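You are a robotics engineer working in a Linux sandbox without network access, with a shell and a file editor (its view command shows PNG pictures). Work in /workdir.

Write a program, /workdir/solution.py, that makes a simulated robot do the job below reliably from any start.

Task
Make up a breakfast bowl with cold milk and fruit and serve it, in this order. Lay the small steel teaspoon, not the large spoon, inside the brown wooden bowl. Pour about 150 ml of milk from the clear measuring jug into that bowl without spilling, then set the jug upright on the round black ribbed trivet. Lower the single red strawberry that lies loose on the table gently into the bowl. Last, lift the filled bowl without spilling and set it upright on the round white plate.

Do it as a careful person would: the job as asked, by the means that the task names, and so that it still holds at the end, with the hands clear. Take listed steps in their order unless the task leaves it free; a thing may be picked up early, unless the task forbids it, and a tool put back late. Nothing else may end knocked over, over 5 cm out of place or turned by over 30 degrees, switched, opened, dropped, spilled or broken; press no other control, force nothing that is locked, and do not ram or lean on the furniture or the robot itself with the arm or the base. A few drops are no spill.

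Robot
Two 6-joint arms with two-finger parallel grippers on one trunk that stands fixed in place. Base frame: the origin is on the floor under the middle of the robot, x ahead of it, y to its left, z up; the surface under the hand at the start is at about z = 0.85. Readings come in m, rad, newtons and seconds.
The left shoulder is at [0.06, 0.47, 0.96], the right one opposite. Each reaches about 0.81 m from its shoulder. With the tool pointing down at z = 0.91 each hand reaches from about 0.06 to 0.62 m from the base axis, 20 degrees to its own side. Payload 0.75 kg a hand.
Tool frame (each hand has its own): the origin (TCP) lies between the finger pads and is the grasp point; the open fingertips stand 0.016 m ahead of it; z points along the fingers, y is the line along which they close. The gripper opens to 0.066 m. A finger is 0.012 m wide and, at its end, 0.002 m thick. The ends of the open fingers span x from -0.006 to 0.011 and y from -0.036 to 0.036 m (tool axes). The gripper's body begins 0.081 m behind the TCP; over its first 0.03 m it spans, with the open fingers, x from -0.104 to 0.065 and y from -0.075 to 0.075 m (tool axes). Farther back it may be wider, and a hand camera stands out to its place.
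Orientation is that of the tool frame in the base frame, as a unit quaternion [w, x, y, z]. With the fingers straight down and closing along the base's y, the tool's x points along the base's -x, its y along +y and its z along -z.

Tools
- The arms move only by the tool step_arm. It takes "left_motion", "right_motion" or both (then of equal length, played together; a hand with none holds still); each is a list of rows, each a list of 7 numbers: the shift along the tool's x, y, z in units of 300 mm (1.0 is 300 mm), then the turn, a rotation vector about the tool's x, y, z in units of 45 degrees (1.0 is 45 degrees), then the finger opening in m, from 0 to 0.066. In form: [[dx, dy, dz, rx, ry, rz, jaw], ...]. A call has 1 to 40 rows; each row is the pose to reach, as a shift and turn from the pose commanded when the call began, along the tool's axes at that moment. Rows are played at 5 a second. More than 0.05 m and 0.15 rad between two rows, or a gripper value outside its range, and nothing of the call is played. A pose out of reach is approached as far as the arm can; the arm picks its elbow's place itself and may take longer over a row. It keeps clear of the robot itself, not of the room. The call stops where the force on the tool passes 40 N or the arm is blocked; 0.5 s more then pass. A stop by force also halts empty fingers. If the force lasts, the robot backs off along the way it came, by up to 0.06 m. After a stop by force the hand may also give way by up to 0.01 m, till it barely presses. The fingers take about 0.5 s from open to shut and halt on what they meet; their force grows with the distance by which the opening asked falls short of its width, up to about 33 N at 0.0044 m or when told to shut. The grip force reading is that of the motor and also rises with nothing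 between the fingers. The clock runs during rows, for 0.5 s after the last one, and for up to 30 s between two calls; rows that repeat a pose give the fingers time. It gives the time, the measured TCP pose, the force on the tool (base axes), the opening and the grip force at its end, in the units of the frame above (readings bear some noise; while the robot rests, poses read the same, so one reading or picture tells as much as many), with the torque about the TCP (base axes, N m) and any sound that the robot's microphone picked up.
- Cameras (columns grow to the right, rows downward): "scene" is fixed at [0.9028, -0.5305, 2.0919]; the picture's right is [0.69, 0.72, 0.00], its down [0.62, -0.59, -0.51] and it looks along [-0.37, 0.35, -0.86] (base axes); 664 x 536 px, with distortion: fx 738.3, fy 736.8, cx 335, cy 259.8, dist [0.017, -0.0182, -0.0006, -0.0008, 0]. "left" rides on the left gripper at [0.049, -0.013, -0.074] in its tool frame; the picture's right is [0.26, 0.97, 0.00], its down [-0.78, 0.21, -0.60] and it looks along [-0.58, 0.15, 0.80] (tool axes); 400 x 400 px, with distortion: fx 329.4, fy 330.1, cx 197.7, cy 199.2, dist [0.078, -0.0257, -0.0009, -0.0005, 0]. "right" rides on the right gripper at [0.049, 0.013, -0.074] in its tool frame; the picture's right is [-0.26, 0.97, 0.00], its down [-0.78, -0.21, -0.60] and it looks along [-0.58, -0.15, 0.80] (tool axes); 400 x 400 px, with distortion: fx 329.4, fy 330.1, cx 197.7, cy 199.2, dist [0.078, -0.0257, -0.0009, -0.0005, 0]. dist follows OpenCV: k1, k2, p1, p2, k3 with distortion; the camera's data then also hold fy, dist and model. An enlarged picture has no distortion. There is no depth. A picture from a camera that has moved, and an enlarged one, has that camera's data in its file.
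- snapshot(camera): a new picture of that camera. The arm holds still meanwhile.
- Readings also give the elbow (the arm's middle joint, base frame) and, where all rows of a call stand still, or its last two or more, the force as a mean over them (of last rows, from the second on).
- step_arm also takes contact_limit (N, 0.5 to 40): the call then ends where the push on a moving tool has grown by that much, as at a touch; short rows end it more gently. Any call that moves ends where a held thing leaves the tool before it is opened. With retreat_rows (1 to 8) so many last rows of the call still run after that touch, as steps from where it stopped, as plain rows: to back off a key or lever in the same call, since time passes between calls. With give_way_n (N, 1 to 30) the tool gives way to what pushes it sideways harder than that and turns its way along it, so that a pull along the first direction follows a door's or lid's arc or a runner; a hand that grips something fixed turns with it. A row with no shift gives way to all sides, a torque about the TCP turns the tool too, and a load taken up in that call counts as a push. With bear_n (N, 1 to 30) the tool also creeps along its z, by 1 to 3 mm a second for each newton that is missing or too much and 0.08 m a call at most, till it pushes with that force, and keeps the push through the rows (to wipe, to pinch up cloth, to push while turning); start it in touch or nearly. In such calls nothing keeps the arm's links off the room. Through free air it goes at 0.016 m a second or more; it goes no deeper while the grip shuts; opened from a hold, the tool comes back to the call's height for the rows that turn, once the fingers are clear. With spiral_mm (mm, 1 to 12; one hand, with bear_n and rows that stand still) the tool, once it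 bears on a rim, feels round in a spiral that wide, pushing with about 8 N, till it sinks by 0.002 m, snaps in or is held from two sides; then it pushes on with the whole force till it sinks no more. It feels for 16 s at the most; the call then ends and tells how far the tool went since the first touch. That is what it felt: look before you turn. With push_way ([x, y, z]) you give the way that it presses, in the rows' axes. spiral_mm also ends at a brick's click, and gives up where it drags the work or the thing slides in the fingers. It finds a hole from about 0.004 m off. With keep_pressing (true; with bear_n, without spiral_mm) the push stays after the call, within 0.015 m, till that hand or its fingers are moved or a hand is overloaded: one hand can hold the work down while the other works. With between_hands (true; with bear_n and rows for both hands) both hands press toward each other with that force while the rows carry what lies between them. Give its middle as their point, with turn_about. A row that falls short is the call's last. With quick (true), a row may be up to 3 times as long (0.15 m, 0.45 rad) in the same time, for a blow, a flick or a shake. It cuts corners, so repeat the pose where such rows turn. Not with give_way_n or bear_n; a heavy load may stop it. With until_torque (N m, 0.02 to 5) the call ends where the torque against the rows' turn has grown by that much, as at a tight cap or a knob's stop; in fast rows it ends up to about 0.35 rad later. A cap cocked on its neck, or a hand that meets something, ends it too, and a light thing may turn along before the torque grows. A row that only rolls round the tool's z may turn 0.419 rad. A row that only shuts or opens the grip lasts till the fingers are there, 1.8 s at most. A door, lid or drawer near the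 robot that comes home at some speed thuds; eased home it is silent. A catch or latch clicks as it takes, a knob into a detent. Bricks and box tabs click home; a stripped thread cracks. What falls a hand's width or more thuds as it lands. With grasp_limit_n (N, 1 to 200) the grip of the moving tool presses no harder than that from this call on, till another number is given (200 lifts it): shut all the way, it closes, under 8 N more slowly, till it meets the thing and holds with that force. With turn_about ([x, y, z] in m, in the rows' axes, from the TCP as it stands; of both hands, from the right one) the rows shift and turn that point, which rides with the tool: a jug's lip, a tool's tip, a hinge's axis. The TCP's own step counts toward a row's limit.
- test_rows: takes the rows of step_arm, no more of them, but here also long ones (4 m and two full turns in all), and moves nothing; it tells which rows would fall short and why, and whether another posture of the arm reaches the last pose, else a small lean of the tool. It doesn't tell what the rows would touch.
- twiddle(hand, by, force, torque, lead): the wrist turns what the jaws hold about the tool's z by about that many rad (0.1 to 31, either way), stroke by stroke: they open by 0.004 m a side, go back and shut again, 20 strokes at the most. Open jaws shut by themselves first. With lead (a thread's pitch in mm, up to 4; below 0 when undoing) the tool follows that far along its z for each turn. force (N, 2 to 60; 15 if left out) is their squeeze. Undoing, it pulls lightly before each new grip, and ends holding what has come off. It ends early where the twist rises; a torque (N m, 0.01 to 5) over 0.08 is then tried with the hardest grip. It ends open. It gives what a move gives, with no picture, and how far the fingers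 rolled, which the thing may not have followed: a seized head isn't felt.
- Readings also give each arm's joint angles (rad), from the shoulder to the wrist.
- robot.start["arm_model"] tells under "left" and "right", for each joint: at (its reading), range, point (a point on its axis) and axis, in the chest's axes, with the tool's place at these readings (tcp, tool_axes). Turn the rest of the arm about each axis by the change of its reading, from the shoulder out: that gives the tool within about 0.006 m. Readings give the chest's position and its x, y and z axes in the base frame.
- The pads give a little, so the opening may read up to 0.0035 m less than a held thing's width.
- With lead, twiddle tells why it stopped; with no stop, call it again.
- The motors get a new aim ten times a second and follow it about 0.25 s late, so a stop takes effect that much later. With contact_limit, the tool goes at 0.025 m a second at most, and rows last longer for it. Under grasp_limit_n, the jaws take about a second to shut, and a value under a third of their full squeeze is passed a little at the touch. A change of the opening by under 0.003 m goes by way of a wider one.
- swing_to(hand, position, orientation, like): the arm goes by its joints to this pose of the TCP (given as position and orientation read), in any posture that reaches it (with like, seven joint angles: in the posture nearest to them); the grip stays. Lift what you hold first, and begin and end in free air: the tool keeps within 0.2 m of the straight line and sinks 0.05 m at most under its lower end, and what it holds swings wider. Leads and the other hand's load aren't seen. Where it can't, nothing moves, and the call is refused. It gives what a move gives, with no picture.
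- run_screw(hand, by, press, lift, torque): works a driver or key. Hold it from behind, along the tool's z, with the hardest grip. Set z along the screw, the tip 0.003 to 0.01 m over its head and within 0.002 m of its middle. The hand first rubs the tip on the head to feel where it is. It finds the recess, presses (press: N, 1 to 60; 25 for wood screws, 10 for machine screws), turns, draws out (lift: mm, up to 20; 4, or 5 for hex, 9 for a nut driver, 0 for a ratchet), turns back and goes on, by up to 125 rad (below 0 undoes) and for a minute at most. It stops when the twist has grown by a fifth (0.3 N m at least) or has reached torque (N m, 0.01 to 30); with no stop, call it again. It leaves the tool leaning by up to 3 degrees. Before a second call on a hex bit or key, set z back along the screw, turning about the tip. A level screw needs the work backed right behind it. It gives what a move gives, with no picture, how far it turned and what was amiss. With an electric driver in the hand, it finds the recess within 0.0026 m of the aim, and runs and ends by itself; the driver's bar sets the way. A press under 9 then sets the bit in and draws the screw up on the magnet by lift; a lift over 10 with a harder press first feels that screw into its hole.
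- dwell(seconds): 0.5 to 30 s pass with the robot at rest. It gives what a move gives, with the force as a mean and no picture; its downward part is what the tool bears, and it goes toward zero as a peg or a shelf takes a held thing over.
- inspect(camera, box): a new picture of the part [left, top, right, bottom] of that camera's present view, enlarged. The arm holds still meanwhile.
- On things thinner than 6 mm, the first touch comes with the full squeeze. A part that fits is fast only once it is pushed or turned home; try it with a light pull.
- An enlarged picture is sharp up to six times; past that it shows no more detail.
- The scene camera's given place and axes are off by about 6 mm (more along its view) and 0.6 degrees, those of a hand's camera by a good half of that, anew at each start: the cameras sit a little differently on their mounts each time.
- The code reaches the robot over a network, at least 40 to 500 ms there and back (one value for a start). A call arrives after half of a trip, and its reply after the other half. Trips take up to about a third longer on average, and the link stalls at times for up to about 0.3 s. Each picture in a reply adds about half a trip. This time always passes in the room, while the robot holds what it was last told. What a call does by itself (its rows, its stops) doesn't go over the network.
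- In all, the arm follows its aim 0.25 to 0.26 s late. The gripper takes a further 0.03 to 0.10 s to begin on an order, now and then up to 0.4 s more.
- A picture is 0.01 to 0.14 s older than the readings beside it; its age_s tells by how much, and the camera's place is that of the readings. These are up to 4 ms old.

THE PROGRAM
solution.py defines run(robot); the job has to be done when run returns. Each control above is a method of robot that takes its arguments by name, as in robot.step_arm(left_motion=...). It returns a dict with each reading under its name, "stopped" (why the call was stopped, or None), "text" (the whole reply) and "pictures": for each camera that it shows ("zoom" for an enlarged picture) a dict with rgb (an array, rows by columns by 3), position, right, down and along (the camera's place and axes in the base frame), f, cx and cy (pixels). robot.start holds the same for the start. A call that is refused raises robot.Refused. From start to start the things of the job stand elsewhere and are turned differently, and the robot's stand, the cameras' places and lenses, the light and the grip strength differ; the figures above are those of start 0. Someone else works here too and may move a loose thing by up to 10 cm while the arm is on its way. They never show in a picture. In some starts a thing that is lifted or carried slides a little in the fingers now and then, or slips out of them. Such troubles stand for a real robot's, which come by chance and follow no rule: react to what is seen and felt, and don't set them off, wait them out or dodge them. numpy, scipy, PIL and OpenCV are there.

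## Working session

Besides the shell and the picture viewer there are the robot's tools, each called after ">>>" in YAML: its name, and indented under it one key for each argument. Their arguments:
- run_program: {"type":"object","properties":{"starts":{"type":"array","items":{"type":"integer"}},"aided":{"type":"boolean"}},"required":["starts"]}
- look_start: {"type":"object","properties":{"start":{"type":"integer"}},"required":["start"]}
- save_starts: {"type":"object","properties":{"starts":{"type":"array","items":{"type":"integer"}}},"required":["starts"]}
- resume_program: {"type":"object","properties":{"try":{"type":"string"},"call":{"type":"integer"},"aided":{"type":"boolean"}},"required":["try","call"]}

Start 0 reads:
time: 0.0
left_position: [0.2696, 0.1082, 1.1171]
left_orientation: [-0.004, 0.001, 1.0, 0.006]
left_contact_force: [-0.1, -0.4, 0.7]
left_torque: [0.06, 0.03, 0.03]
left_opening: 0.066
left_finger_force: 0.1
left_joint angles: [1.045, 0.25, 0.0, 1.049, 0.0, 1.857, 1.044]
left_elbow: [0.1257, 0.356, 1.2361]
right_position: [0.2634, -0.1211, 1.118]
right_orientation: [-0.002, 0.0, 1.0, -0.004]
right_contact_force: [0.3, -0.9, -0.7]
right_torque: [0.01, -0.02, -0.01]
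right_opening: 0.066
right_finger_force: 0.0
right_joint angles: [1.044, 0.19, 0.0, 1.131, 0.0, 1.831, 1.042]
right_elbow: [0.1179, -0.3709, 1.243]
chest position: [0.0001, -0.0001, 0.9601]
chest axes: [[1.0, 0.0, 0.0], [0.0, 1.0, 0.0], [0.0, 0.0, 1.0]]
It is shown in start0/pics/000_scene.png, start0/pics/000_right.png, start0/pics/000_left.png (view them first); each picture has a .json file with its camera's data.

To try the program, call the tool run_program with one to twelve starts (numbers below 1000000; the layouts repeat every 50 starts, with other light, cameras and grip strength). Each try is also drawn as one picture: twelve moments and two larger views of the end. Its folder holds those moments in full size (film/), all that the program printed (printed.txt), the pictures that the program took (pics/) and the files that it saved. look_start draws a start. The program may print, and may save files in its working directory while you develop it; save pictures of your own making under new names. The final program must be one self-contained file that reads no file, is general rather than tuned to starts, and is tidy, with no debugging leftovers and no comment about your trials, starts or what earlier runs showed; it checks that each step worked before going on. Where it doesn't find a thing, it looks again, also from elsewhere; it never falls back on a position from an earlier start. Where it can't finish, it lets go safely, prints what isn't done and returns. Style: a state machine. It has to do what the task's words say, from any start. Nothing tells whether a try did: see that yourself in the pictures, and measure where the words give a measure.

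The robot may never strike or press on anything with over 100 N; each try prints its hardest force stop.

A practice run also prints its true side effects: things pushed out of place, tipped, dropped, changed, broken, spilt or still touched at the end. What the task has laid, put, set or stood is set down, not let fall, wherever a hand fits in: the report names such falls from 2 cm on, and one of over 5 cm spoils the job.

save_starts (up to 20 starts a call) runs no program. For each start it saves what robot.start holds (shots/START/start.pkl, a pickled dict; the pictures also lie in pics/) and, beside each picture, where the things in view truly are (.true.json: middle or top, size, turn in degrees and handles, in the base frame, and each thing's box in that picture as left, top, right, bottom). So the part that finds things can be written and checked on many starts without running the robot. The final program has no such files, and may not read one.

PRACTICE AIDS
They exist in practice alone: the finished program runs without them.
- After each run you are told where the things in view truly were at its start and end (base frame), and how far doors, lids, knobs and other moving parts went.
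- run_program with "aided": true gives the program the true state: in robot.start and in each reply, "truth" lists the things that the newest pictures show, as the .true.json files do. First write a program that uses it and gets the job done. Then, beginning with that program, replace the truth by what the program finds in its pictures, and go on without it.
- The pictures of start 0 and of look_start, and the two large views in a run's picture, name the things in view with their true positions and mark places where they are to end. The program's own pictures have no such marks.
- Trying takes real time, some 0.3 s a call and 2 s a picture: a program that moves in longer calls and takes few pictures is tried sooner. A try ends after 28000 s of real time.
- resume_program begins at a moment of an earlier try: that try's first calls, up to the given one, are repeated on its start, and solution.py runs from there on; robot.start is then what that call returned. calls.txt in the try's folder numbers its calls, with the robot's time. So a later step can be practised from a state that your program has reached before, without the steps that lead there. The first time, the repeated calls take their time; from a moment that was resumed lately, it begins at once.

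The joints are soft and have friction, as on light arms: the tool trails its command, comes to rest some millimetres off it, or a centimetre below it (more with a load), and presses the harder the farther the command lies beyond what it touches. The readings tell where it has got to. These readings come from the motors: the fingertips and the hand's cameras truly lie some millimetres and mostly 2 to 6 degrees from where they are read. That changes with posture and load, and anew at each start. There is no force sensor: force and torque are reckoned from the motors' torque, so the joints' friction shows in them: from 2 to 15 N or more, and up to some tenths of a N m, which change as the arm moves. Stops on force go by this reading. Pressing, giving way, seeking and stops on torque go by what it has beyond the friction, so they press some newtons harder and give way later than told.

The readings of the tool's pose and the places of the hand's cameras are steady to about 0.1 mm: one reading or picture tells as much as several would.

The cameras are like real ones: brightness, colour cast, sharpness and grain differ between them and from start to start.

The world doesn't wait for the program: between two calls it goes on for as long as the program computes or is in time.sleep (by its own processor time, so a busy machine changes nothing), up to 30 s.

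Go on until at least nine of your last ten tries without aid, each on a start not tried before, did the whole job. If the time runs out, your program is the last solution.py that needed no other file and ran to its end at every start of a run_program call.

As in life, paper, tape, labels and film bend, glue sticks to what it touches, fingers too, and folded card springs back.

```bash
cd /workdir; ls -laR . | head -50; cat start0/pics/*.json; nproc; free -g; python3 -c "import cv2, numpy, scipy; print(cv2.__version__, numpy.__version__, scipy.__version__)"
```

```text
.:
total 16
drwxr-xr-x  4 agent agent 4096 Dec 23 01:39 .
drwxr-xr-x 22 root  root  4096 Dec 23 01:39 ..
drwxr-xr-x  2 agent agent 4096 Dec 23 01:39 pics
drwxr-xr-x  3 agent agent 4096 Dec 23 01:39 start0

./pics:
total 8
drwxr-xr-x 2 agent agent 4096 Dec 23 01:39 .
drwxr-xr-x 4 agent agent 4096 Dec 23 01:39 ..

./start0:
total 12
drwxr-xr-x 3 agent agent 4096 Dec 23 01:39 .
drwxr-xr-x 4 agent agent 4096 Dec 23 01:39 ..
drwxr-xr-x 2 agent agent 4096 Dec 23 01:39 pics

./start0/pics:
total 944
drwxr-xr-x 2 agent agent   4096 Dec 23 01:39 .
drwxr-xr-x 3 agent agent   4096 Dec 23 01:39 ..
-rw-r--r-- 1 agent agent    276 Jan  1  1970 000_left.json
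-rw-r--r-- 1 agent agent 252221 Jan  1  1970 000_left.png
-rw-r--r-- 1 agent agent    278 Jan  1  1970 000_right.json
-rw-r--r-- 1 agent agent 204269 Jan  1  1970 000_right.png
-rw-r--r-- 1 agent agent    276 Jan  1  1970 000_scene.json
-rw-r--r-- 1 agent agent 484243 Jan  1  1970 000_scene.png
{"position": [0.2219, 0.0957, 1.1911], "right": [-0.2527, 0.9675, 0.0121], "down": [0.7797, 0.1962, 0.5946], "along": [0.5729, 0.1598, -0.8039], "f": 329.4, "cx": 197.7, "cy": 199.2, "fy": 330.1, "dist": [0.078, -0.0257, -0.0009, -0.0005, 0], "model": "radial", "age_s": 0.14}{"position": [0.2148, -0.1075, 1.1918], "right": [0.2572, 0.9663, -0.0098], "down": [0.7774, -0.2009, 0.596], "along": [0.574, -0.1609, -0.8029], "f": 329.4, "cx": 197.7, "cy": 199.2, "fy": 330.1, "dist": [0.078, -0.0257, -0.0009, -0.0005, 0], "model": "radial", "age_s": 0.117}{"position": [0.9028, -0.5305, 2.0919], "right": [0.6888, 0.7249, 0.0], "down": [0.623, -0.5919, -0.5114], "along": [-0.3707, 0.3522, -0.8594], "f": 738.3, "cx": 335.0, "cy": 259.8, "fy": 736.8, "dist": [0.017, -0.0182, -0.0006, -0.0008, 0], "model": "radial", "age_s": 0.124}2
               total        used        free      shared  buff/cache   available
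Mem:               3           0           3           0           0           3
Swap:              0           0           0
4.12.0 2.3.5 1.16.1
```

View /workdir/start0/pics/000_scene.png

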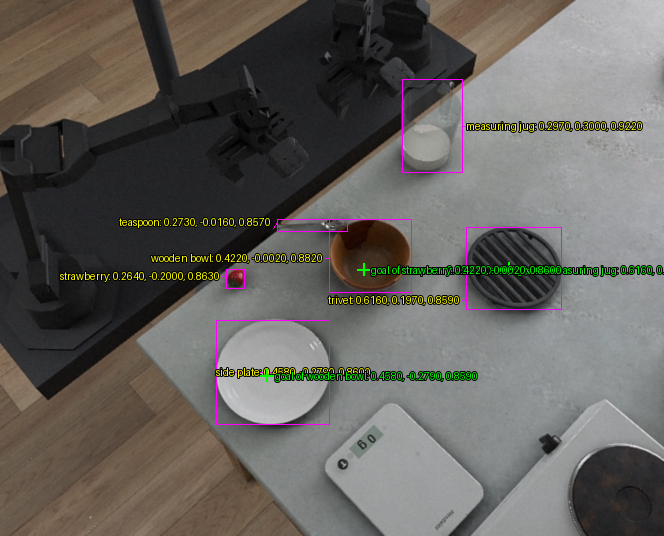

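View /workdir/start0/pics/000_right.png

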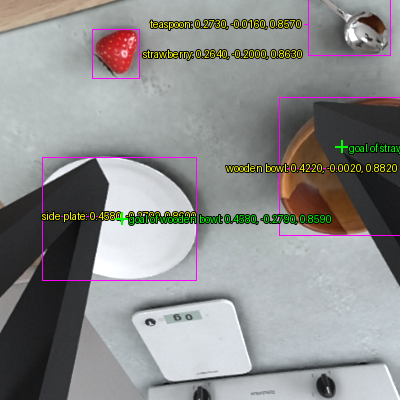

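View /workdir/start0/pics/000_left.png

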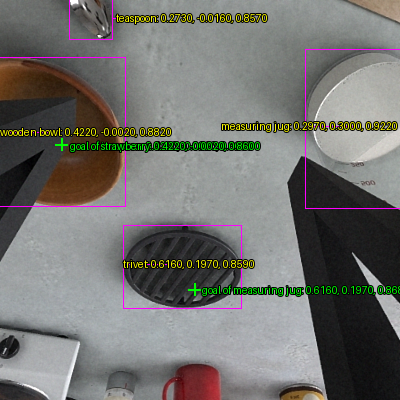

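>>> save_starts:
  starts: [0,1,2,3,4,5,6,7,8,9,10,11,12,13,14,15,16,17,18,19]

```text
shots/0: start.pkl, pics/000_scene.true.json, pics/000_right.true.json, pics/000_left.true.json
shots/1: start.pkl, pics/000_scene.true.json, pics/000_right.true.json, pics/000_left.true.json
shots/2: start.pkl, pics/000_scene.true.json, pics/000_right.true.json, pics/000_left.true.json
shots/3: start.pkl, pics/000_scene.true.json, pics/000_right.true.json, pics/000_left.true.json
shots/4: start.pkl, pics/000_scene.true.json, pics/000_right.true.json, pics/000_left.true.json
shots/5: start.pkl, pics/000_scene.true.json, pics/000_right.true.json, pics/000_left.true.json
shots/6: start.pkl, pics/000_scene.true.json, pics/000_right.true.json, pics/000_left.true.json
shots/7: start.pkl, pics/000_scene.true.json, pics/000_right.true.json, pics/000_left.true.json
shots/8: start.pkl, pics/000_scene.true.json, pics/000_right.true.json, pics/000_left.true.json
shots/9: start.pkl, pics/000_scene.true.json, pics/000_right.true.json, pics/000_left.true.json
shots/10: start.pkl, pics/000_scene.true.json, pics/000_right.true.json, pics/000_left.true.json
shots/11: start.pkl, pics/000_scene.true.json, pics/000_right.true.json, pics/000_left.true.json
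shots/12: start.pkl, pics/000_scene.true.json, pics/000_right.true.json, pics/000_left.true.json
shots/13: start.pkl, pics/000_scene.true.json, pics/000_right.true.json, pics/000_left.true.json
shots/14: start.pkl, pics/000_scene.true.json, pics/000_right.true.json, pics/000_left.true.json
shots/15: start.pkl, pics/000_scene.true.json, pics/000_right.true.json, pics/000_left.true.json
shots/16: start.pkl, pics/000_scene.true.json, pics/000_right.true.json, pics/000_left.true.json
shots/17: start.pkl, pics/000_scene.true.json, pics/000_right.true.json, pics/000_left.true.json
shots/18: start.pkl, pics/000_scene.true.json, pics/000_right.true.json, pics/000_left.true.json
shots/19: start.pkl, pics/000_scene.true.json, pics/000_right.true.json, pics/000_left.true.json
```

```bash
cd /workdir; ls shots shots/0 shots/0/pics; cat shots/0/pics/*.true.json
```

```text
shots:
0
1
10
11
12
13
14
15
16
17
18
19
2
3
4
5
6
7
8
9

shots/0:
pics
start.pkl

shots/0/pics:
000_left.json
000_left.png
000_left.true.json
000_right.json
000_right.png
000_right.true.json
000_scene.json
000_scene.png
000_scene.true.json
{"time_s": 0.0, "things": [{"name": "teaspoon", "centre": [0.273, -0.016, 0.857], "size": [0.14, 0.029, 0.014], "yaw": 45.0, "tilt": 0, "foot_top_z": [0.85, 0.864], "handles": [[0.259, -0.03, 0.857]], "box": [69, -7, 112, 39]}, {"name": "wooden bowl", "centre": [0.422, -0.002, 0.882], "size": [0.154, 0.154, 0.063], "yaw": -180.0, "tilt": 0, "foot_top_z": [0.85, 0.913], "box": [-8, 57, 125, 206]}, {"name": "measuring jug", "centre": [0.297, 0.3, 0.922], "size": [0.173, 0.12, 0.145], "yaw": 109.0, "tilt": 0, "foot_top_z": [0.85, 0.995], "handles": [[0.27, 0.376, 0.93]], "box": [305, 49, 403, 208]}, {"name": "trivet", "top": [0.616, 0.197, 0.868], "size": [0.122, 0.122], "yaw": -7.0},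 {"name": "strawberry", "centre": [0.264, -0.2, 0.863], "size": [0.04, 0.032, 0.03], "yaw": -63.0, "tilt": 21, "foot_top_z": [0.839, 0.886]}, {"name": "side plate", "centre": [0.458, -0.279, 0.86], "size": [0.2, 0.197, 0.02], "yaw": -99.0, "tilt": 0, "foot_top_z": [0.85, 0.87]}, {"name": "trivet", "centre": [0.616, 0.197, 0.859], "size": [0.18, 0.18, 0.018], "yaw": -7.0, "tilt": 0, "foot_top_z": [0.85, 0.868], "box": [123, 225, 241, 308]}]}{"time_s": 0.0, "things": [{"name": "teaspoon", "centre": [0.273, -0.016, 0.857], "size": [0.14, 0.029, 0.014], "yaw": 45.0, "tilt": 0, "foot_top_z": [0.85, 0.864], "handles": [[0.259, -0.03, 0.857]], "box": [308, -8, 390, 55]}, {"name": "wooden bowl", "centre": [0.422, -0.002, 0.882], "size": [0.154, 0.154, 0.063], "yaw": -180.0, "tilt": 0, "foot_top_z": [0.85, 0.913], "box": [279, 97, 402, 235]}, {"name": "measuring jug", "centre": [0.297, 0.3, 0.922], "size": [0.173, 0.12, 0.145], "yaw": 109.0, "tilt": 0, "foot_top_z": [0.85, 0.995], "handles": [[0.27, 0.376, 0.93]]}, {"name": "trivet", "top": [0.616, 0.197, 0.868], "size": [0.122, 0.122], "yaw": -7.0}, {"name": "strawberry", "centre": [0.264, -0.2, 0.863], "size": [0.04, 0.032, 0.03], "yaw": -63.0, "tilt": 21, "foot_top_z": [0.839, 0.886], "box": [92, 29, 139, 78]}, {"name": "side plate", "centre": [0.458, -0.279, 0.86], "size": [0.2, 0.197, 0.02], "yaw": -99.0, "tilt": 0, "foot_top_z": [0.85, 0.87], "box": [42, 157, 196, 280]}, {"name": "trivet", "centre": [0.616, 0.197, 0.859], "size": [0.18, 0.18, 0.018], "yaw": -7.0, "tilt": 0, "foot_top_z": [0.85, 0.868]}]}{"time_s": 0.0, "things": [{"name": "teaspoon", "centre": [0.273, -0.016, 0.857], "size": [0.14, 0.029, 0.014], "yaw": 45.0, "tilt": 0, "foot_top_z": [0.85, 0.864], "handles": [[0.259, -0.03, 0.857]], "box": [277, 219, 347,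 231]}, {"name": "wooden bowl", "centre": [0.422, -0.002, 0.882], "size": [0.154, 0.154, 0.063], "yaw": -180.0, "tilt": 0, "foot_top_z": [0.85, 0.913], "box": [329, 219, 411, 292]}, {"name": "measuring jug", "centre": [0.297, 0.3, 0.922], "size": [0.173, 0.12, 0.145], "yaw": 109.0, "tilt": 0, "foot_top_z": [0.85, 0.995], "handles": [[0.27, 0.376, 0.93]], "box": [402, 79, 462, 172]}, {"name": "trivet", "top": [0.616, 0.197, 0.868], "size": [0.122, 0.122], "yaw": -7.0}, {"name": "strawberry", "centre": [0.264, -0.2, 0.863], "size": [0.04, 0.032, 0.03], "yaw": -63.0, "tilt": 21, "foot_top_z": [0.839, 0.886], "box": [226, 269, 244, 288]}, {"name": "side plate", "centre": [0.458, -0.279, 0.86], "size": [0.2, 0.197, 0.02], "yaw": -99.0, "tilt": 0, "foot_top_z": [0.85, 0.87], "box": [216, 320, 329, 424]}, {"name": "trivet", "centre": [0.616, 0.197, 0.859], "size": [0.18, 0.18, 0.018], "yaw": -7.0, "tilt": 0, "foot_top_z": [0.85, 0.868], "box": [466, 227, 561, 309]}]}
```

>>> save_starts:
  starts: [20,21,22,23,24,25,26,27,28,29,30,31,32,33,34,35,36,37,38,39]

```text
shots/20: start.pkl, pics/000_scene.true.json, pics/000_right.true.json, pics/000_left.true.json
shots/21: start.pkl, pics/000_scene.true.json, pics/000_right.true.json, pics/000_left.true.json
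shots/22: start.pkl, pics/000_scene.true.json, pics/000_right.true.json, pics/000_left.true.json
shots/23: start.pkl, pics/000_scene.true.json, pics/000_right.true.json, pics/000_left.true.json
shots/24: start.pkl, pics/000_scene.true.json, pics/000_right.true.json, pics/000_left.true.json
shots/25: start.pkl, pics/000_scene.true.json, pics/000_right.true.json, pics/000_left.true.json
shots/26: start.pkl, pics/000_scene.true.json, pics/000_right.true.json, pics/000_left.true.json
shots/27: start.pkl, pics/000_scene.true.json, pics/000_right.true.json, pics/000_left.true.json
shots/28: start.pkl, pics/000_scene.true.json, pics/000_right.true.json, pics/000_left.true.json
shots/29: start.pkl, pics/000_scene.true.json, pics/000_right.true.json, pics/000_left.true.json
shots/30: start.pkl, pics/000_scene.true.json, pics/000_right.true.json, pics/000_left.true.json
shots/31: start.pkl, pics/000_scene.true.json, pics/000_right.true.json, pics/000_left.true.json
shots/32: start.pkl, pics/000_scene.true.json, pics/000_right.true.json, pics/000_left.true.json
shots/33: start.pkl, pics/000_scene.true.json, pics/000_right.true.json, pics/000_left.true.json
shots/34: start.pkl, pics/000_scene.true.json, pics/000_right.true.json, pics/000_left.true.json
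shots/35: start.pkl, pics/000_scene.true.json, pics/000_right.true.json, pics/000_left.true.json
shots/36: start.pkl, pics/000_scene.true.json, pics/000_right.true.json, pics/000_left.true.json
shots/37: start.pkl, pics/000_scene.true.json, pics/000_right.true.json, pics/000_left.true.json
shots/38: start.pkl, pics/000_scene.true.json, pics/000_right.true.json, pics/000_left.true.json
shots/39: start.pkl, pics/000_scene.true.json, pics/000_right.true.json, pics/000_left.true.json
```

```bash
cd /workdir; python3 -c "
import pickle
d=pickle.load(open('shots/0/start.pkl','rb'))
for k,v in d.items():
    if k=='pictures':
        for c,p in v.items():
            print(c,{a:(b if a!='rgb' else b.shape) for a,b in p.items()})
    else: print(k,repr(v))
"
python3 -c "
from PIL import Image
for b in range(0,20,6):
    W=Image.new('RGB',(664*3,536*2))
    for i in range(6):
        if b+i<40: W.paste(Image.open(f'shots/{b+i}/pics/000_scene.png'),(664*(i%3),536*(i//3)))
    W.save(f'/tmp/m{b}.png')
"
```

```text
stopped None
text 'time: 0.0\nleft_position: [0.2696, 0.1082, 1.1171]\nleft_orientation: [-0.004, 0.001, 1.0, 0.006]\nleft_contact_force: [-0.1, -0.4, 0.7]\nleft_torque: [0.06, 0.03, 0.03]\nleft_opening: 0.066\nleft_finger_force: 0.1\nleft_joint angles: [1.045, 0.25, 0.0, 1.049, 0.0, 1.857, 1.044]\nleft_elbow: [0.1257, 0.356, 1.2361]\nright_position: [0.2634, -0.1211, 1.118]\nright_orientation: [-0.002, 0.0, 1.0, -0.004]\nright_contact_force: [0.3, -0.9, -0.7]\nright_torque: [0.01, -0.02, -0.01]\nright_opening: 0.066\nright_finger_force: 0.0\nright_joint angles: [1.044, 0.19, 0.0, 1.131, 0.0, 1.831, 1.042]\nright_elbow: [0.1179, -0.3709, 1.243]\nchest position: [0.0001, -0.0001, 0.9601]\nchest axes: [[1.0, 0.0, 0.0], [0.0, 1.0, 0.0], [0.0, 0.0, 1.0]]'
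time 0.0
left_position [0.2696, 0.1082, 1.1171]
left_orientation [-0.004, 0.001, 1.0, 0.006]
left_contact_force [-0.1, -0.4, 0.7]
left_torque [0.06, 0.03, 0.03]
left_opening 0.066
left_finger_force 0.1
left_joint angles [1.045, 0.25, 0.0, 1.049, 0.0, 1.857, 1.044]
left_elbow [0.1257, 0.356, 1.2361]
right_position [0.2634, -0.1211, 1.118]
right_orientation [-0.002, 0.0, 1.0, -0.004]
right_contact_force [0.3, -0.9, -0.7]
right_torque [0.01, -0.02, -0.01]
right_opening 0.066
right_finger_force 0.0
right_joint angles [1.044, 0.19, 0.0, 1.131, 0.0, 1.831, 1.042]
right_elbow [0.1179, -0.3709, 1.243]
chest position [0.0001, -0.0001, 0.9601]
chest axes [[1.0, 0.0, 0.0], [0.0, 1.0, 0.0], [0.0, 0.0, 1.0]]
scene {'position': array([ 0.9028, -0.5305,  2.0919]), 'right': array([0.6888, 0.7249, 0.    ]), 'down': array([ 0.623 , -0.5919, -0.5114]), 'along': array([-0.3707,  0.3522, -0.8594]), 'f': 738.3, 'cx': 335.0, 'cy': 259.8, 'fy': 736.8, 'dist': array([ 0.017 , -0.0182, -0.0006, -0.0008,  0.    ]), 'model': 'radial', 'age_s': 0.124, 'rgb': (536, 664, 3)}
right {'position': array([ 0.2148, -0.1075,  1.1918]), 'right': array([ 0.2572,  0.9663, -0.0098]), 'down': array([ 0.7774, -0.2009,  0.596 ]), 'along': array([ 0.574 , -0.1609, -0.8029]), 'f': 329.4, 'cx': 197.7, 'cy': 199.2, 'fy': 330.1, 'dist': array([ 0.078 , -0.0257, -0.0009, -0.0005,  0.    ]), 'model': 'radial', 'age_s': 0.117, 'rgb': (400, 400, 3)}
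left {'position': array([0.2219, 0.0957, 1.1911]), 'right': array([-0.2527,  0.9675,  0.0121]), 'down': array([0.7797, 0.1962, 0.5946]), 'along': array([ 0.5729,  0.1598, -0.8039]), 'f': 329.4, 'cx': 197.7, 'cy': 199.2, 'fy': 330.1, 'dist': array([ 0.078 , -0.0257, -0.0009, -0.0005,  0.    ]), 'model': 'radial', 'age_s': 0.14, 'rgb': (400, 400, 3)}
arm_model {'left': {'at': [1.04598, 0.24923, 0.0, 1.04894, 0.00035, 1.8572, 1.04301], 'range': [[-3.05433, 3.05433], [-1.81514, 1.22173], [0.0, 0.0], [0.03491, 3.10669], [-3.05433, 3.05433], [-1.8326, 2.19911], [-3.05433, 3.05433]], 'point': [[0.06, 0.47, -0.048], [0.06, 0.47, 0.0], [0.06, 0.47, 0.0], [0.126, 0.356, 0.276], [0.2225, 0.1893, 0.3299], [0.2708, 0.106, 0.3568], [0.2701, 0.1072, 0.252]], 'axis': [[0.0, 0.0, -1.0], [0.8654, 0.5011, 0.0], [0.0, 0.0, 0.0], [0.8654, 0.5011, 0.0], [-0.4826, 0.8334, -0.2692], [0.8654, 0.5011, -0.0003], [0.0071, -0.0118, 0.9999]], 'slides': [False, False, False, False, False, False, False], 'tcp': [0.2695, 0.1083, 0.1571], 'tool_axes': [[-1.0, 0.0021, 0.0064], [0.0022, 0.9999, 0.0118], [-0.0064, 0.0118, -0.9999]]}, 'right': {'at': [1.04336, 0.18954, 0.0, 1.13045, 0.0, 1.8312, 1.04266], 'range': [[-3.05433, 3.05433], [-1.81514, 1.22173], [0.0, 0.0], [0.03491, 3.10669], [-3.05433, 3.05433], [-1.8326, 2.19911], [-3.05433, 3.05433]], 'point': [[0.06, -0.47, -0.0481], [0.06, -0.47, 0.0], [0.06, -0.47, 0.0], [0.1179, -0.3706, 0.2834], [0.2154, -0.2032, 0.333], [0.2642, -0.1195, 0.3578], [0.2636, -0.1203, 0.2531]], 'axis': [[0.0, 0.0, 1.0], [-0.8641, 0.5033, 0.0], [0.0, 0.0, 0.0], [-0.8641, 0.5033, 0.0], [0.4875, 0.8371, 0.2481], [-0.8641, 0.5033, 0.0], [-0.0049, -0.0083, -1.0]], 'slides': [False, False, False, False, False, False, False], 'tcp': [0.2633, -0.1211, 0.1581], 'tool_axes': [[-1.0, 0.0001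, 0.0041], [0.0, 1.0, -0.0084], [-0.0041, -0.0084, -1.0]]}}
```

>>> save_starts:
  starts: [40,41,42,43,44,45,46,47,48,49]

```text
shots/40: start.pkl, pics/000_scene.true.json, pics/000_right.true.json, pics/000_left.true.json
shots/41: start.pkl, pics/000_scene.true.json, pics/000_right.true.json, pics/000_left.true.json
shots/42: start.pkl, pics/000_scene.true.json, pics/000_right.true.json, pics/000_left.true.json
shots/43: start.pkl, pics/000_scene.true.json, pics/000_right.true.json, pics/000_left.true.json
shots/44: start.pkl, pics/000_scene.true.json, pics/000_right.true.json, pics/000_left.true.json
shots/45: start.pkl, pics/000_scene.true.json, pics/000_right.true.json, pics/000_left.true.json
shots/46: start.pkl, pics/000_scene.true.json, pics/000_right.true.json, pics/000_left.true.json
shots/47: start.pkl, pics/000_scene.true.json, pics/000_right.true.json, pics/000_left.true.json
shots/48: start.pkl, pics/000_scene.true.json, pics/000_right.true.json, pics/000_left.true.json
shots/49: start.pkl, pics/000_scene.true.json, pics/000_right.true.json, pics/000_left.true.json
```

View /tmp/m0.png

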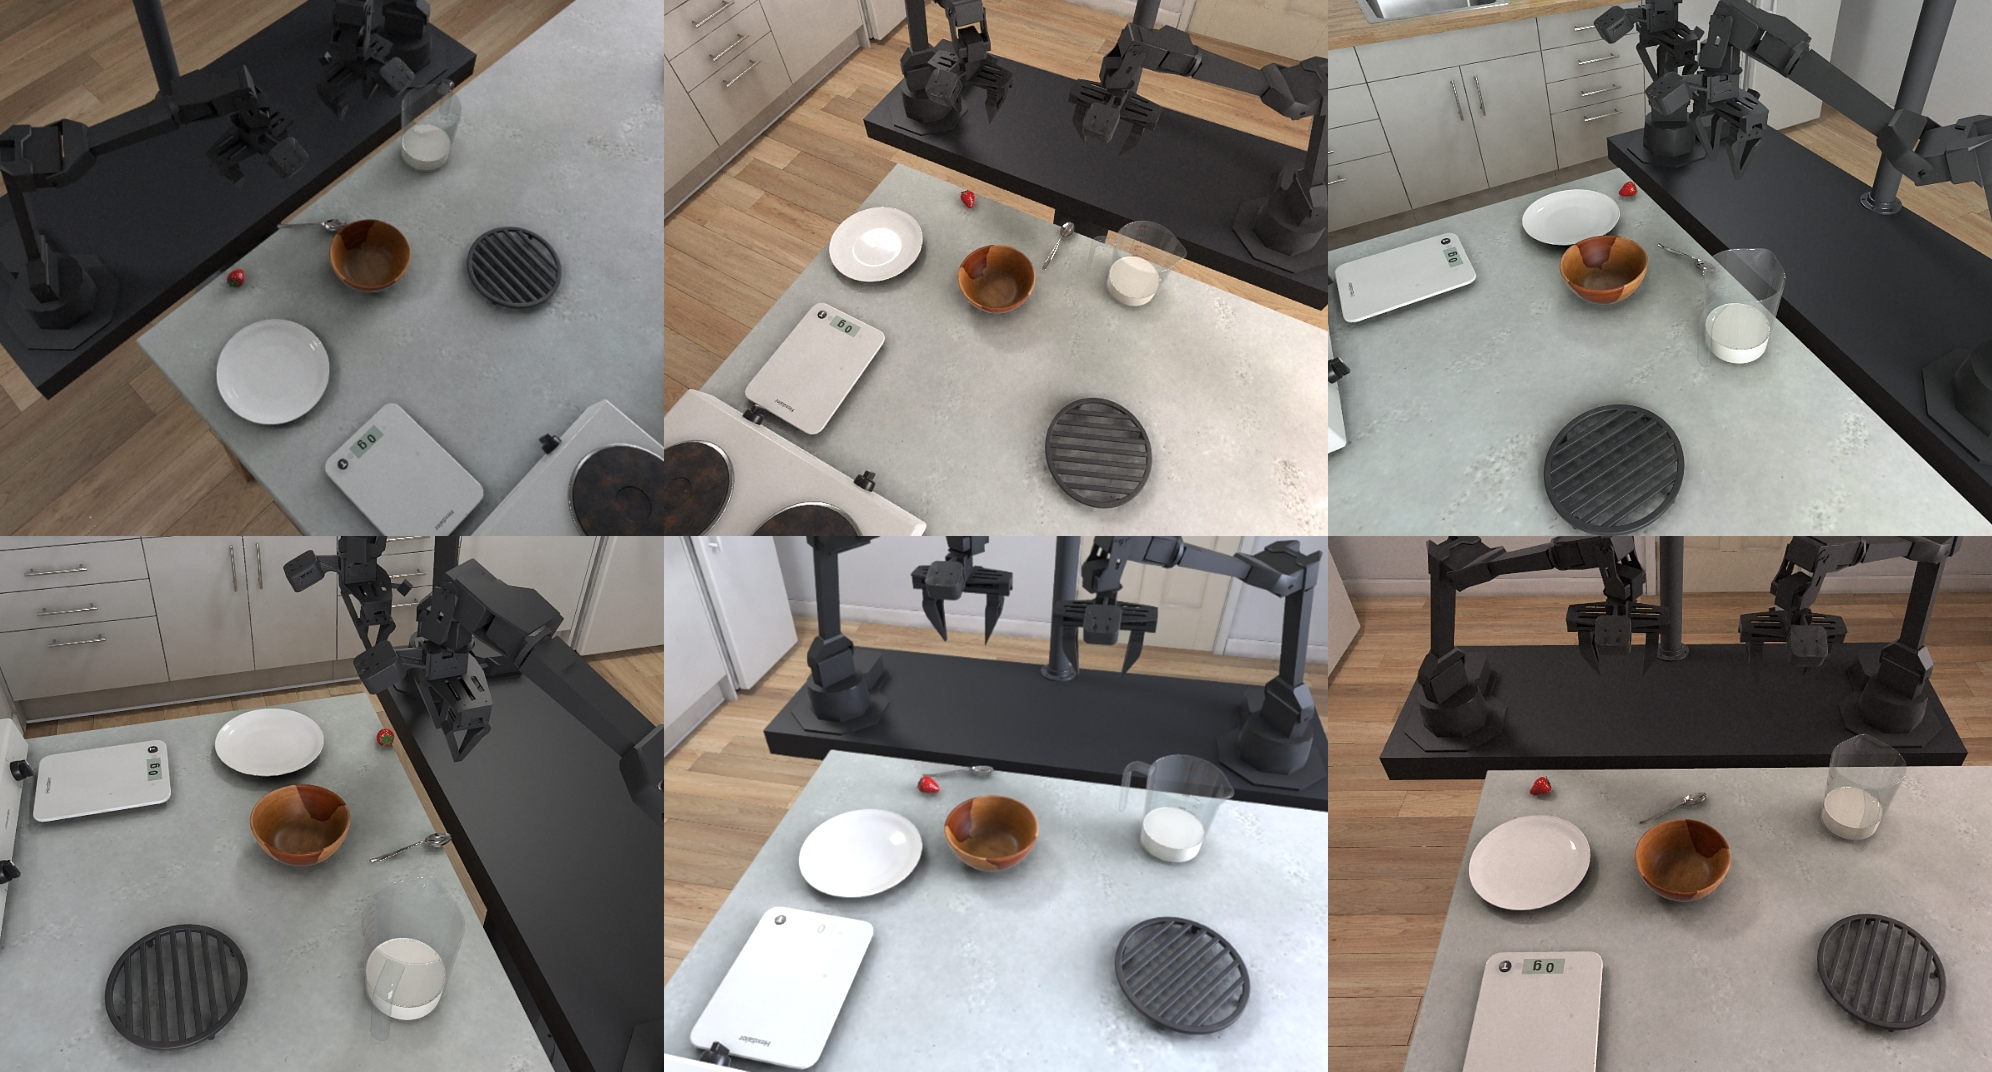

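View /tmp/m6.png

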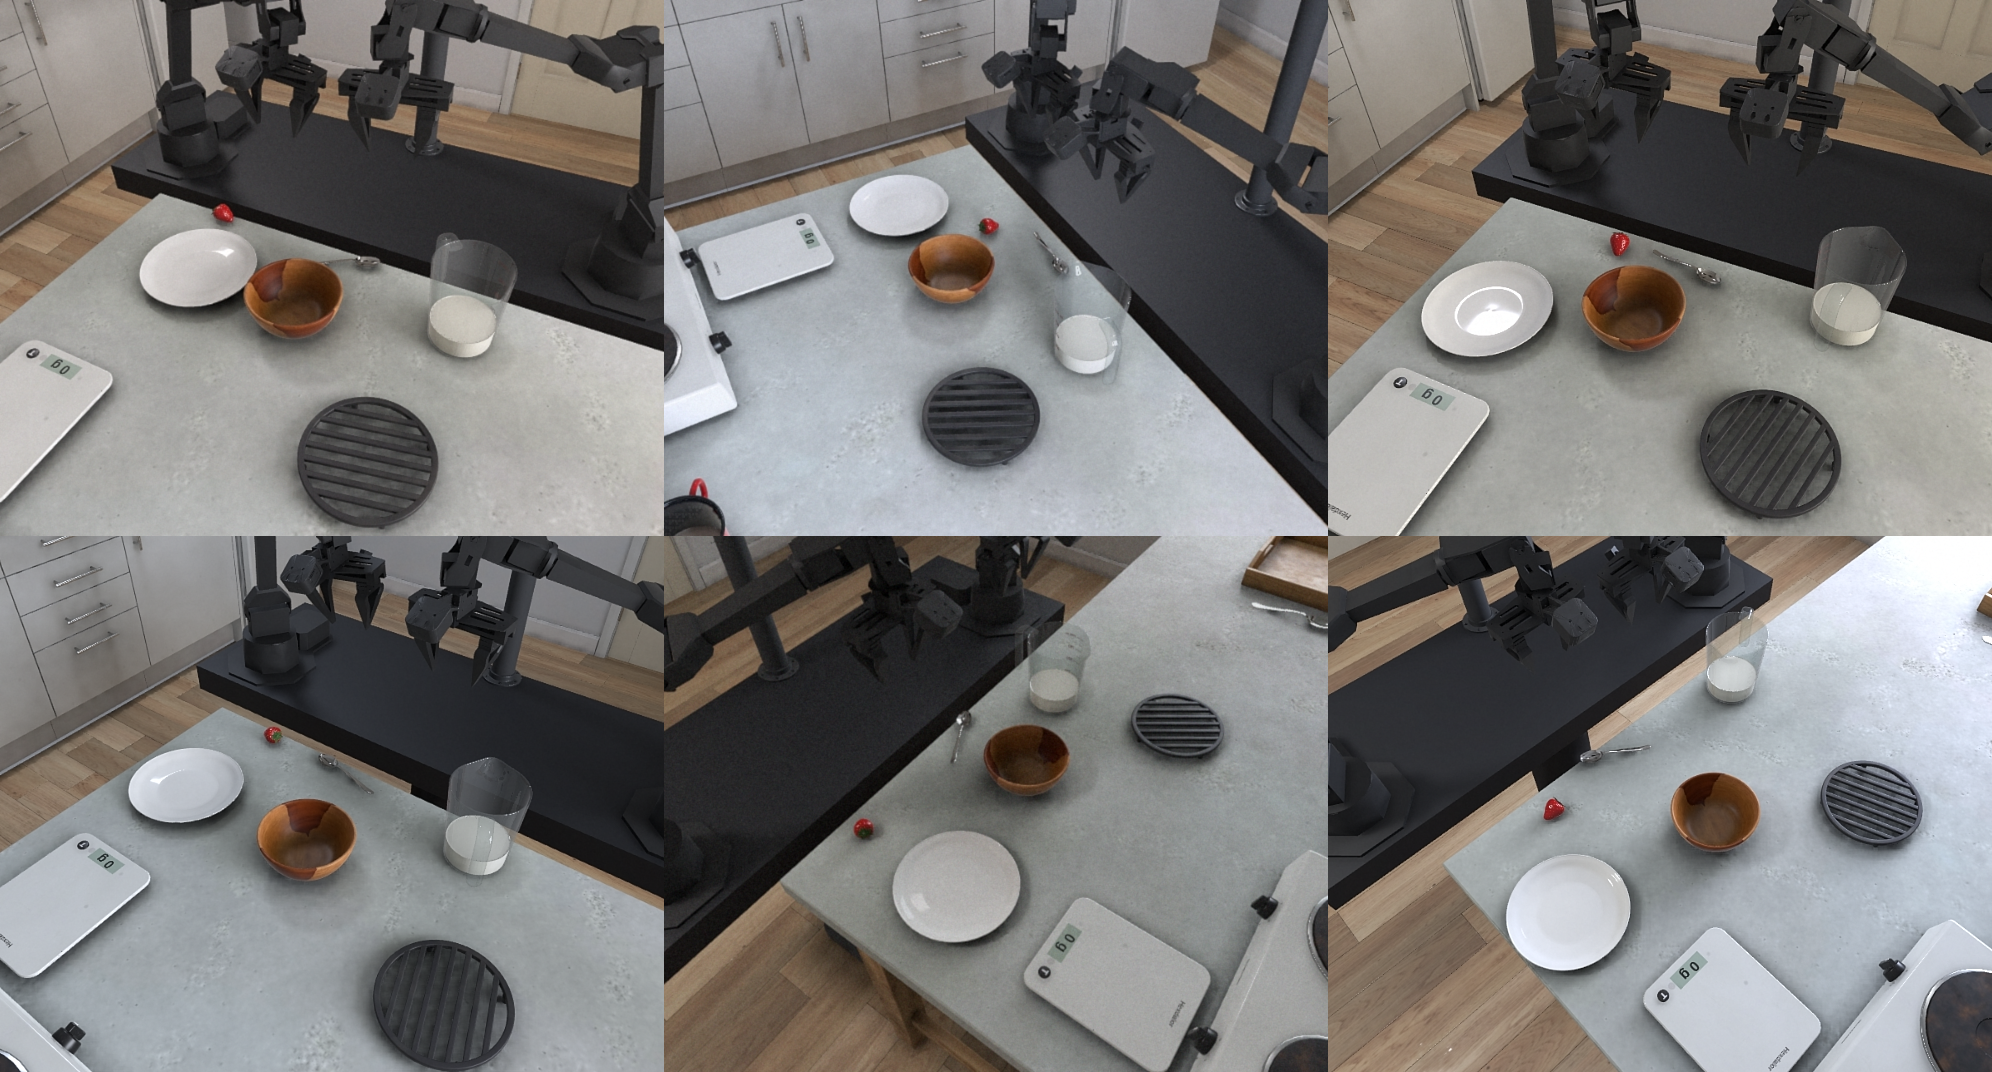

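```bash
cd /workdir; cat > /tmp/tab.py <<'E'
import json,pickle,numpy as np
names=set()
for s in range(50):
    d=pickle.load(open(f'shots/{s}/start.pkl','rb'))
    T={}
    for c in ('scene','left','right'):
        for t in json.load(open(f'shots/{s}/pics/000_{c}.true.json'))['things']:
            if 'centre' in t: T[t['name']]=t
            names.add((t['name'],tuple(t['size'])))
    def f(n,y=True):
        t=T.get(n)
        if t is None: return '--'
        return f"({t['centre'][0]:.2f},{t['centre'][1]:5.2f}"+(f",{t['yaw']:4.0f})" if y else ')')
    p=d['pictures']['scene']
    print(s,'sp',f('teaspoon'),'bowl',f('wooden bowl',0),'jug',f('measuring jug'),'tr',f('trivet',0),'st',f('strawberry'),T['strawberry']['tilt'],'pl',f('side plate',0),'z',T['trivet']['foot_top_z'][0],'cam',np.round(p['position'],2),p['f'],p['rgb'].shape[:2] if p['rgb'].shape[:2]!=(536,664) else '', d['pictures']['left']['f'],d['chest position'][2], d['arm_model']['left']['point'][1])
print(names)
E
python3 /tmp/tab.py
```

```text
0 sp (0.27,-0.02,  45) bowl (0.42,-0.00) jug (0.30, 0.30, 109) tr (0.62, 0.20) st (0.26,-0.20, -63) 21 pl (0.46,-0.28) z 0.85 cam [ 0.9  -0.53  2.09] 738.3  329.4 0.9601 [0.06, 0.47, 0.0]Traceback (most recent call last):
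  File "/tmp/tab.py", line 15, in <module>
    print(s,'sp',f('teaspoon'),'bowl',f('wooden bowl',0),'jug',f('measuring jug'),'tr',f('trivet',0),'st',f('strawberry'),T['strawberry']['tilt'],'pl',f('side plate',0),'z',T['trivet']['foot_top_z'][0],'cam',np.round(p['position'],2),p['f'],p['rgb'].shape[:2] if p['rgb'].shape[:2]!=(536,664) else '', d['pictures']['left']['f'],d['chest position'][2], d['arm_model']['left']['point'][1])
                                                                                                                                                                             ~^^^^^^^^^^
KeyError: 'trivet'
```

```bash
cd /workdir; sed -i "s/T\['trivet'\]\['foot/T['wooden bowl']['foot/; s/T\['strawberry'\]\['tilt'\]/T.get('strawberry',{}).get('tilt')/" /tmp/tab.py; python3 /tmp/tab.py; cat shots/1/pics/000_scene.true.json
```

```text
0 sp (0.27,-0.02,  45) bowl (0.42,-0.00) jug (0.30, 0.30, 109) tr (0.62, 0.20) st (0.26,-0.20, -63) 21 pl (0.46,-0.28) z 0.85 cam [ 0.9  -0.53  2.09] 738.3  329.4 0.9601 [0.06, 0.47, 0.0]
1 sp (0.34, 0.04, 177) bowl (0.50,-0.03) jug (0.36, 0.20, -77) tr -- st (0.32,-0.20,-135) 21 pl (0.52,-0.31) z 0.85 cam [0.99 0.22 1.77] 514.6  329.4 0.9599 [0.06, 0.47, 0.0]
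2 sp (0.28,-0.04, 108) bowl (0.45,-0.04) jug (0.34, 0.19,  22) tr (0.59, 0.28) st (0.27,-0.30, 163) 21 pl (0.42,-0.26) z 0.85 cam [0.72 0.65 1.52] 550.0  329.4 0.96 [0.06, 0.47, 0.0]
3 sp (0.28, 0.02,-175) bowl (0.45,-0.03) jug (0.38, 0.26,  52) tr -- st (0.24,-0.25,  85) 21 pl (0.46,-0.28) z 0.85 cam [0.58 0.68 1.63] 661.7  329.4 0.9601 [0.06, 0.47, 0.0]
4 sp (0.26,-0.14, 105) bowl (0.45,-0.03) jug (0.36, 0.25,-112) tr -- st (0.32,-0.18, -88) 21 pl (0.51,-0.24) z 0.85 cam [1.12 0.12 1.57] 589.7  329.4 0.96 [0.06, 0.47, 0.0]
5 sp (0.34,-0.01, 117) bowl (0.49, 0.01) jug (0.39, 0.31,  -8) tr -- st (0.29,-0.26, 112) 21 pl (0.47,-0.25) z 0.85 cam [ 1.09 -0.02  1.66] 598.8  329.4 0.96 [0.06, 0.47, 0.0]
6 sp (0.27, 0.01, 114) bowl (0.42, 0.00) jug (0.32, 0.24,-138) tr (0.60, 0.21) st (0.25,-0.25, -96) 21 pl (0.40,-0.20) z 0.85 cam [0.99 0.34 1.57] 593.0  329.4 0.9598 [0.06, 0.47, 0.0]
7 sp (0.27,-0.06,  83) bowl (0.47,-0.07) jug (0.35, 0.20,  78) tr (0.56, 0.22) st (0.34,-0.17,   6) 21 pl (0.47,-0.32) z 0.85 cam [0.87 0.83 1.8 ] 738.3  329.4 0.9601 [0.06, 0.47, 0.0]
8 sp (0.27,-0.09,  77) bowl (0.43,-0.11) jug (0.30, 0.18, -11) tr (0.55, 0.14) st (0.28,-0.21,-165) 21 pl (0.49,-0.33) z 0.85 cam [1.   0.2  1.62] 645.9  329.4 0.96 [0.06, 0.47, 0.0]
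9 sp (0.31,-0.08,-100) bowl (0.51,-0.01) jug (0.36, 0.21,  22) tr -- st (0.30,-0.26,  76) 21 pl (0.51,-0.28) z 0.85 cam [1.02 0.41 1.59] 612.5  329.4 0.9601 [0.06, 0.47, 0.0]
10 sp (0.27, 0.06, 116) bowl (0.43, 0.05) jug (0.34, 0.27, 176) tr (0.60, 0.33) st (0.27,-0.22, -37) 21 pl (0.47,-0.21) z 0.85 cam [ 0.79 -0.55  1.66] 567.4  329.4 0.9599 [0.06, 0.47, 0.0]
11 sp (0.32,-0.05,-120) bowl (0.56,-0.03) jug (0.35, 0.26, 117) tr -- st (0.34,-0.22,  93) 21 pl (0.51,-0.32) z 0.85 cam [ 0.87 -0.45  1.75] 582.0  329.4 0.9601 [0.06, 0.47, 0.0]
12 sp (0.32, 0.00,  75) bowl (0.45,-0.04) jug (0.33, 0.17, 167) tr (0.55, 0.30) st (0.30,-0.20,-152) 21 pl (0.43,-0.24) z 0.85 cam [0.79 0.26 1.79] 544.1  329.4 0.9599 [0.06, 0.47, 0.0]
13 sp (0.28,-0.01, 104) bowl (0.45,-0.05) jug (0.34, 0.18,  48) tr -- st (0.29,-0.26,-117) 21 pl (0.48,-0.32) z 0.85 cam [ 1.03 -0.02  1.71] 590.2  329.4 0.96 [0.06, 0.47, 0.0]
14 sp (0.32, 0.01, 134) bowl (0.53,-0.01) jug (0.41, 0.18, -27) tr -- st (0.34,-0.16,  -2) 21 pl (0.53,-0.33) z 0.85 cam [0.83 0.56 1.61] 582.8  329.4 0.9599 [0.06, 0.47, 0.0]
15 sp (0.26, 0.01,-103) bowl (0.40, 0.02) jug (0.39, 0.30, -90) tr (0.60, 0.24) st (0.25,-0.20,-170) 21 pl (0.51,-0.29) z 0.85 cam [ 0.87 -0.27  1.81] 566.7  329.4 0.9601 [0.06, 0.47, 0.0]
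16 sp (0.27,-0.06,  62) bowl (0.47,-0.04) jug (0.36, 0.25,  26) tr -- st (0.27,-0.22, -32) 21 pl (0.43,-0.25) z 0.85 cam [ 0.67 -0.45  1.74] 597.5  329.4 0.9599 [0.06, 0.47, 0.0]
17 sp (0.32,-0.04,  21) bowl (0.49, 0.03) jug (0.29, 0.16, -87) tr -- st (0.25,-0.23, 141) 21 pl (0.48,-0.23) z 0.85 cam [1.06 0.   1.63] 624.0  329.4 0.9602 [0.06, 0.47, 0.0]
18 sp (0.28, 0.03,  44) bowl (0.47,-0.03) jug (0.30, 0.29, -36) tr (0.54, 0.30) st (0.25,-0.24,-127) 21 pl (0.43,-0.26) z 0.85 cam [ 0.71 -0.4   1.82] 573.8  329.4 0.96 [0.06, 0.47, 0.0]
19 sp (0.38,-0.01, -87) bowl (0.51,-0.08) jug (0.38, 0.28,  31) tr -- st (0.32,-0.29,  -1) 21 pl (0.51,-0.29) z 0.85 cam [ 0.79 -0.39  1.8 ] 598.1  329.4 0.9599 [0.06, 0.47, 0.0]
{"time_s": 0.0, "things": [{"name": "teaspoon", "centre": [0.338, 0.037, 0.857], "size": [0.14, 0.029, 0.014], "yaw": 177.0, "tilt": 0, "foot_top_z": [0.85, 0.864], "handles": [[0.357, 0.036, 0.857]], "box": [377, 222, 410, 270]}, {"name": "wooden bowl", "centre": [0.5, -0.029, 0.882], "size": [0.154, 0.154, 0.063], "yaw": -90.0, "tilt": 0, "foot_top_z": [0.85, 0.913], "box": [293, 245, 372, 314]}, {"name": "measuring jug", "centre": [0.364, 0.2, 0.922], "size": [0.173, 0.12, 0.145], "yaw": -77.0, "tilt": 0, "foot_top_z": [0.85, 0.995], "handles": [[0.383, 0.121, 0.93]], "box": [422, 221, 523, 307]}, {"name": "trivet", "top": [0.706, 0.272, 0.868], "size": [0.122, 0.122], "yaw": 112.0}, {"name": "strawberry", "centre": [0.318, -0.197, 0.863], "size": [0.04, 0.032, 0.03], "yaw": -135.0, "tilt": 21, "foot_top_z": [0.839, 0.886], "box": [296, 190, 311, 208]}, {"name": "side plate", "centre": [0.52, -0.312, 0.86], "size": [0.2, 0.197, 0.02], "yaw": -134.0, "tilt": 0, "foot_top_z": [0.85, 0.87], "box": [165, 207, 258, 281]}]}Traceback (most recent call last):
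  File "/tmp/tab.py", line 9, in <module>
    names.add((t['name'],tuple(t['size'])))
                               ~^^^^^^^^
KeyError: 'size'
```

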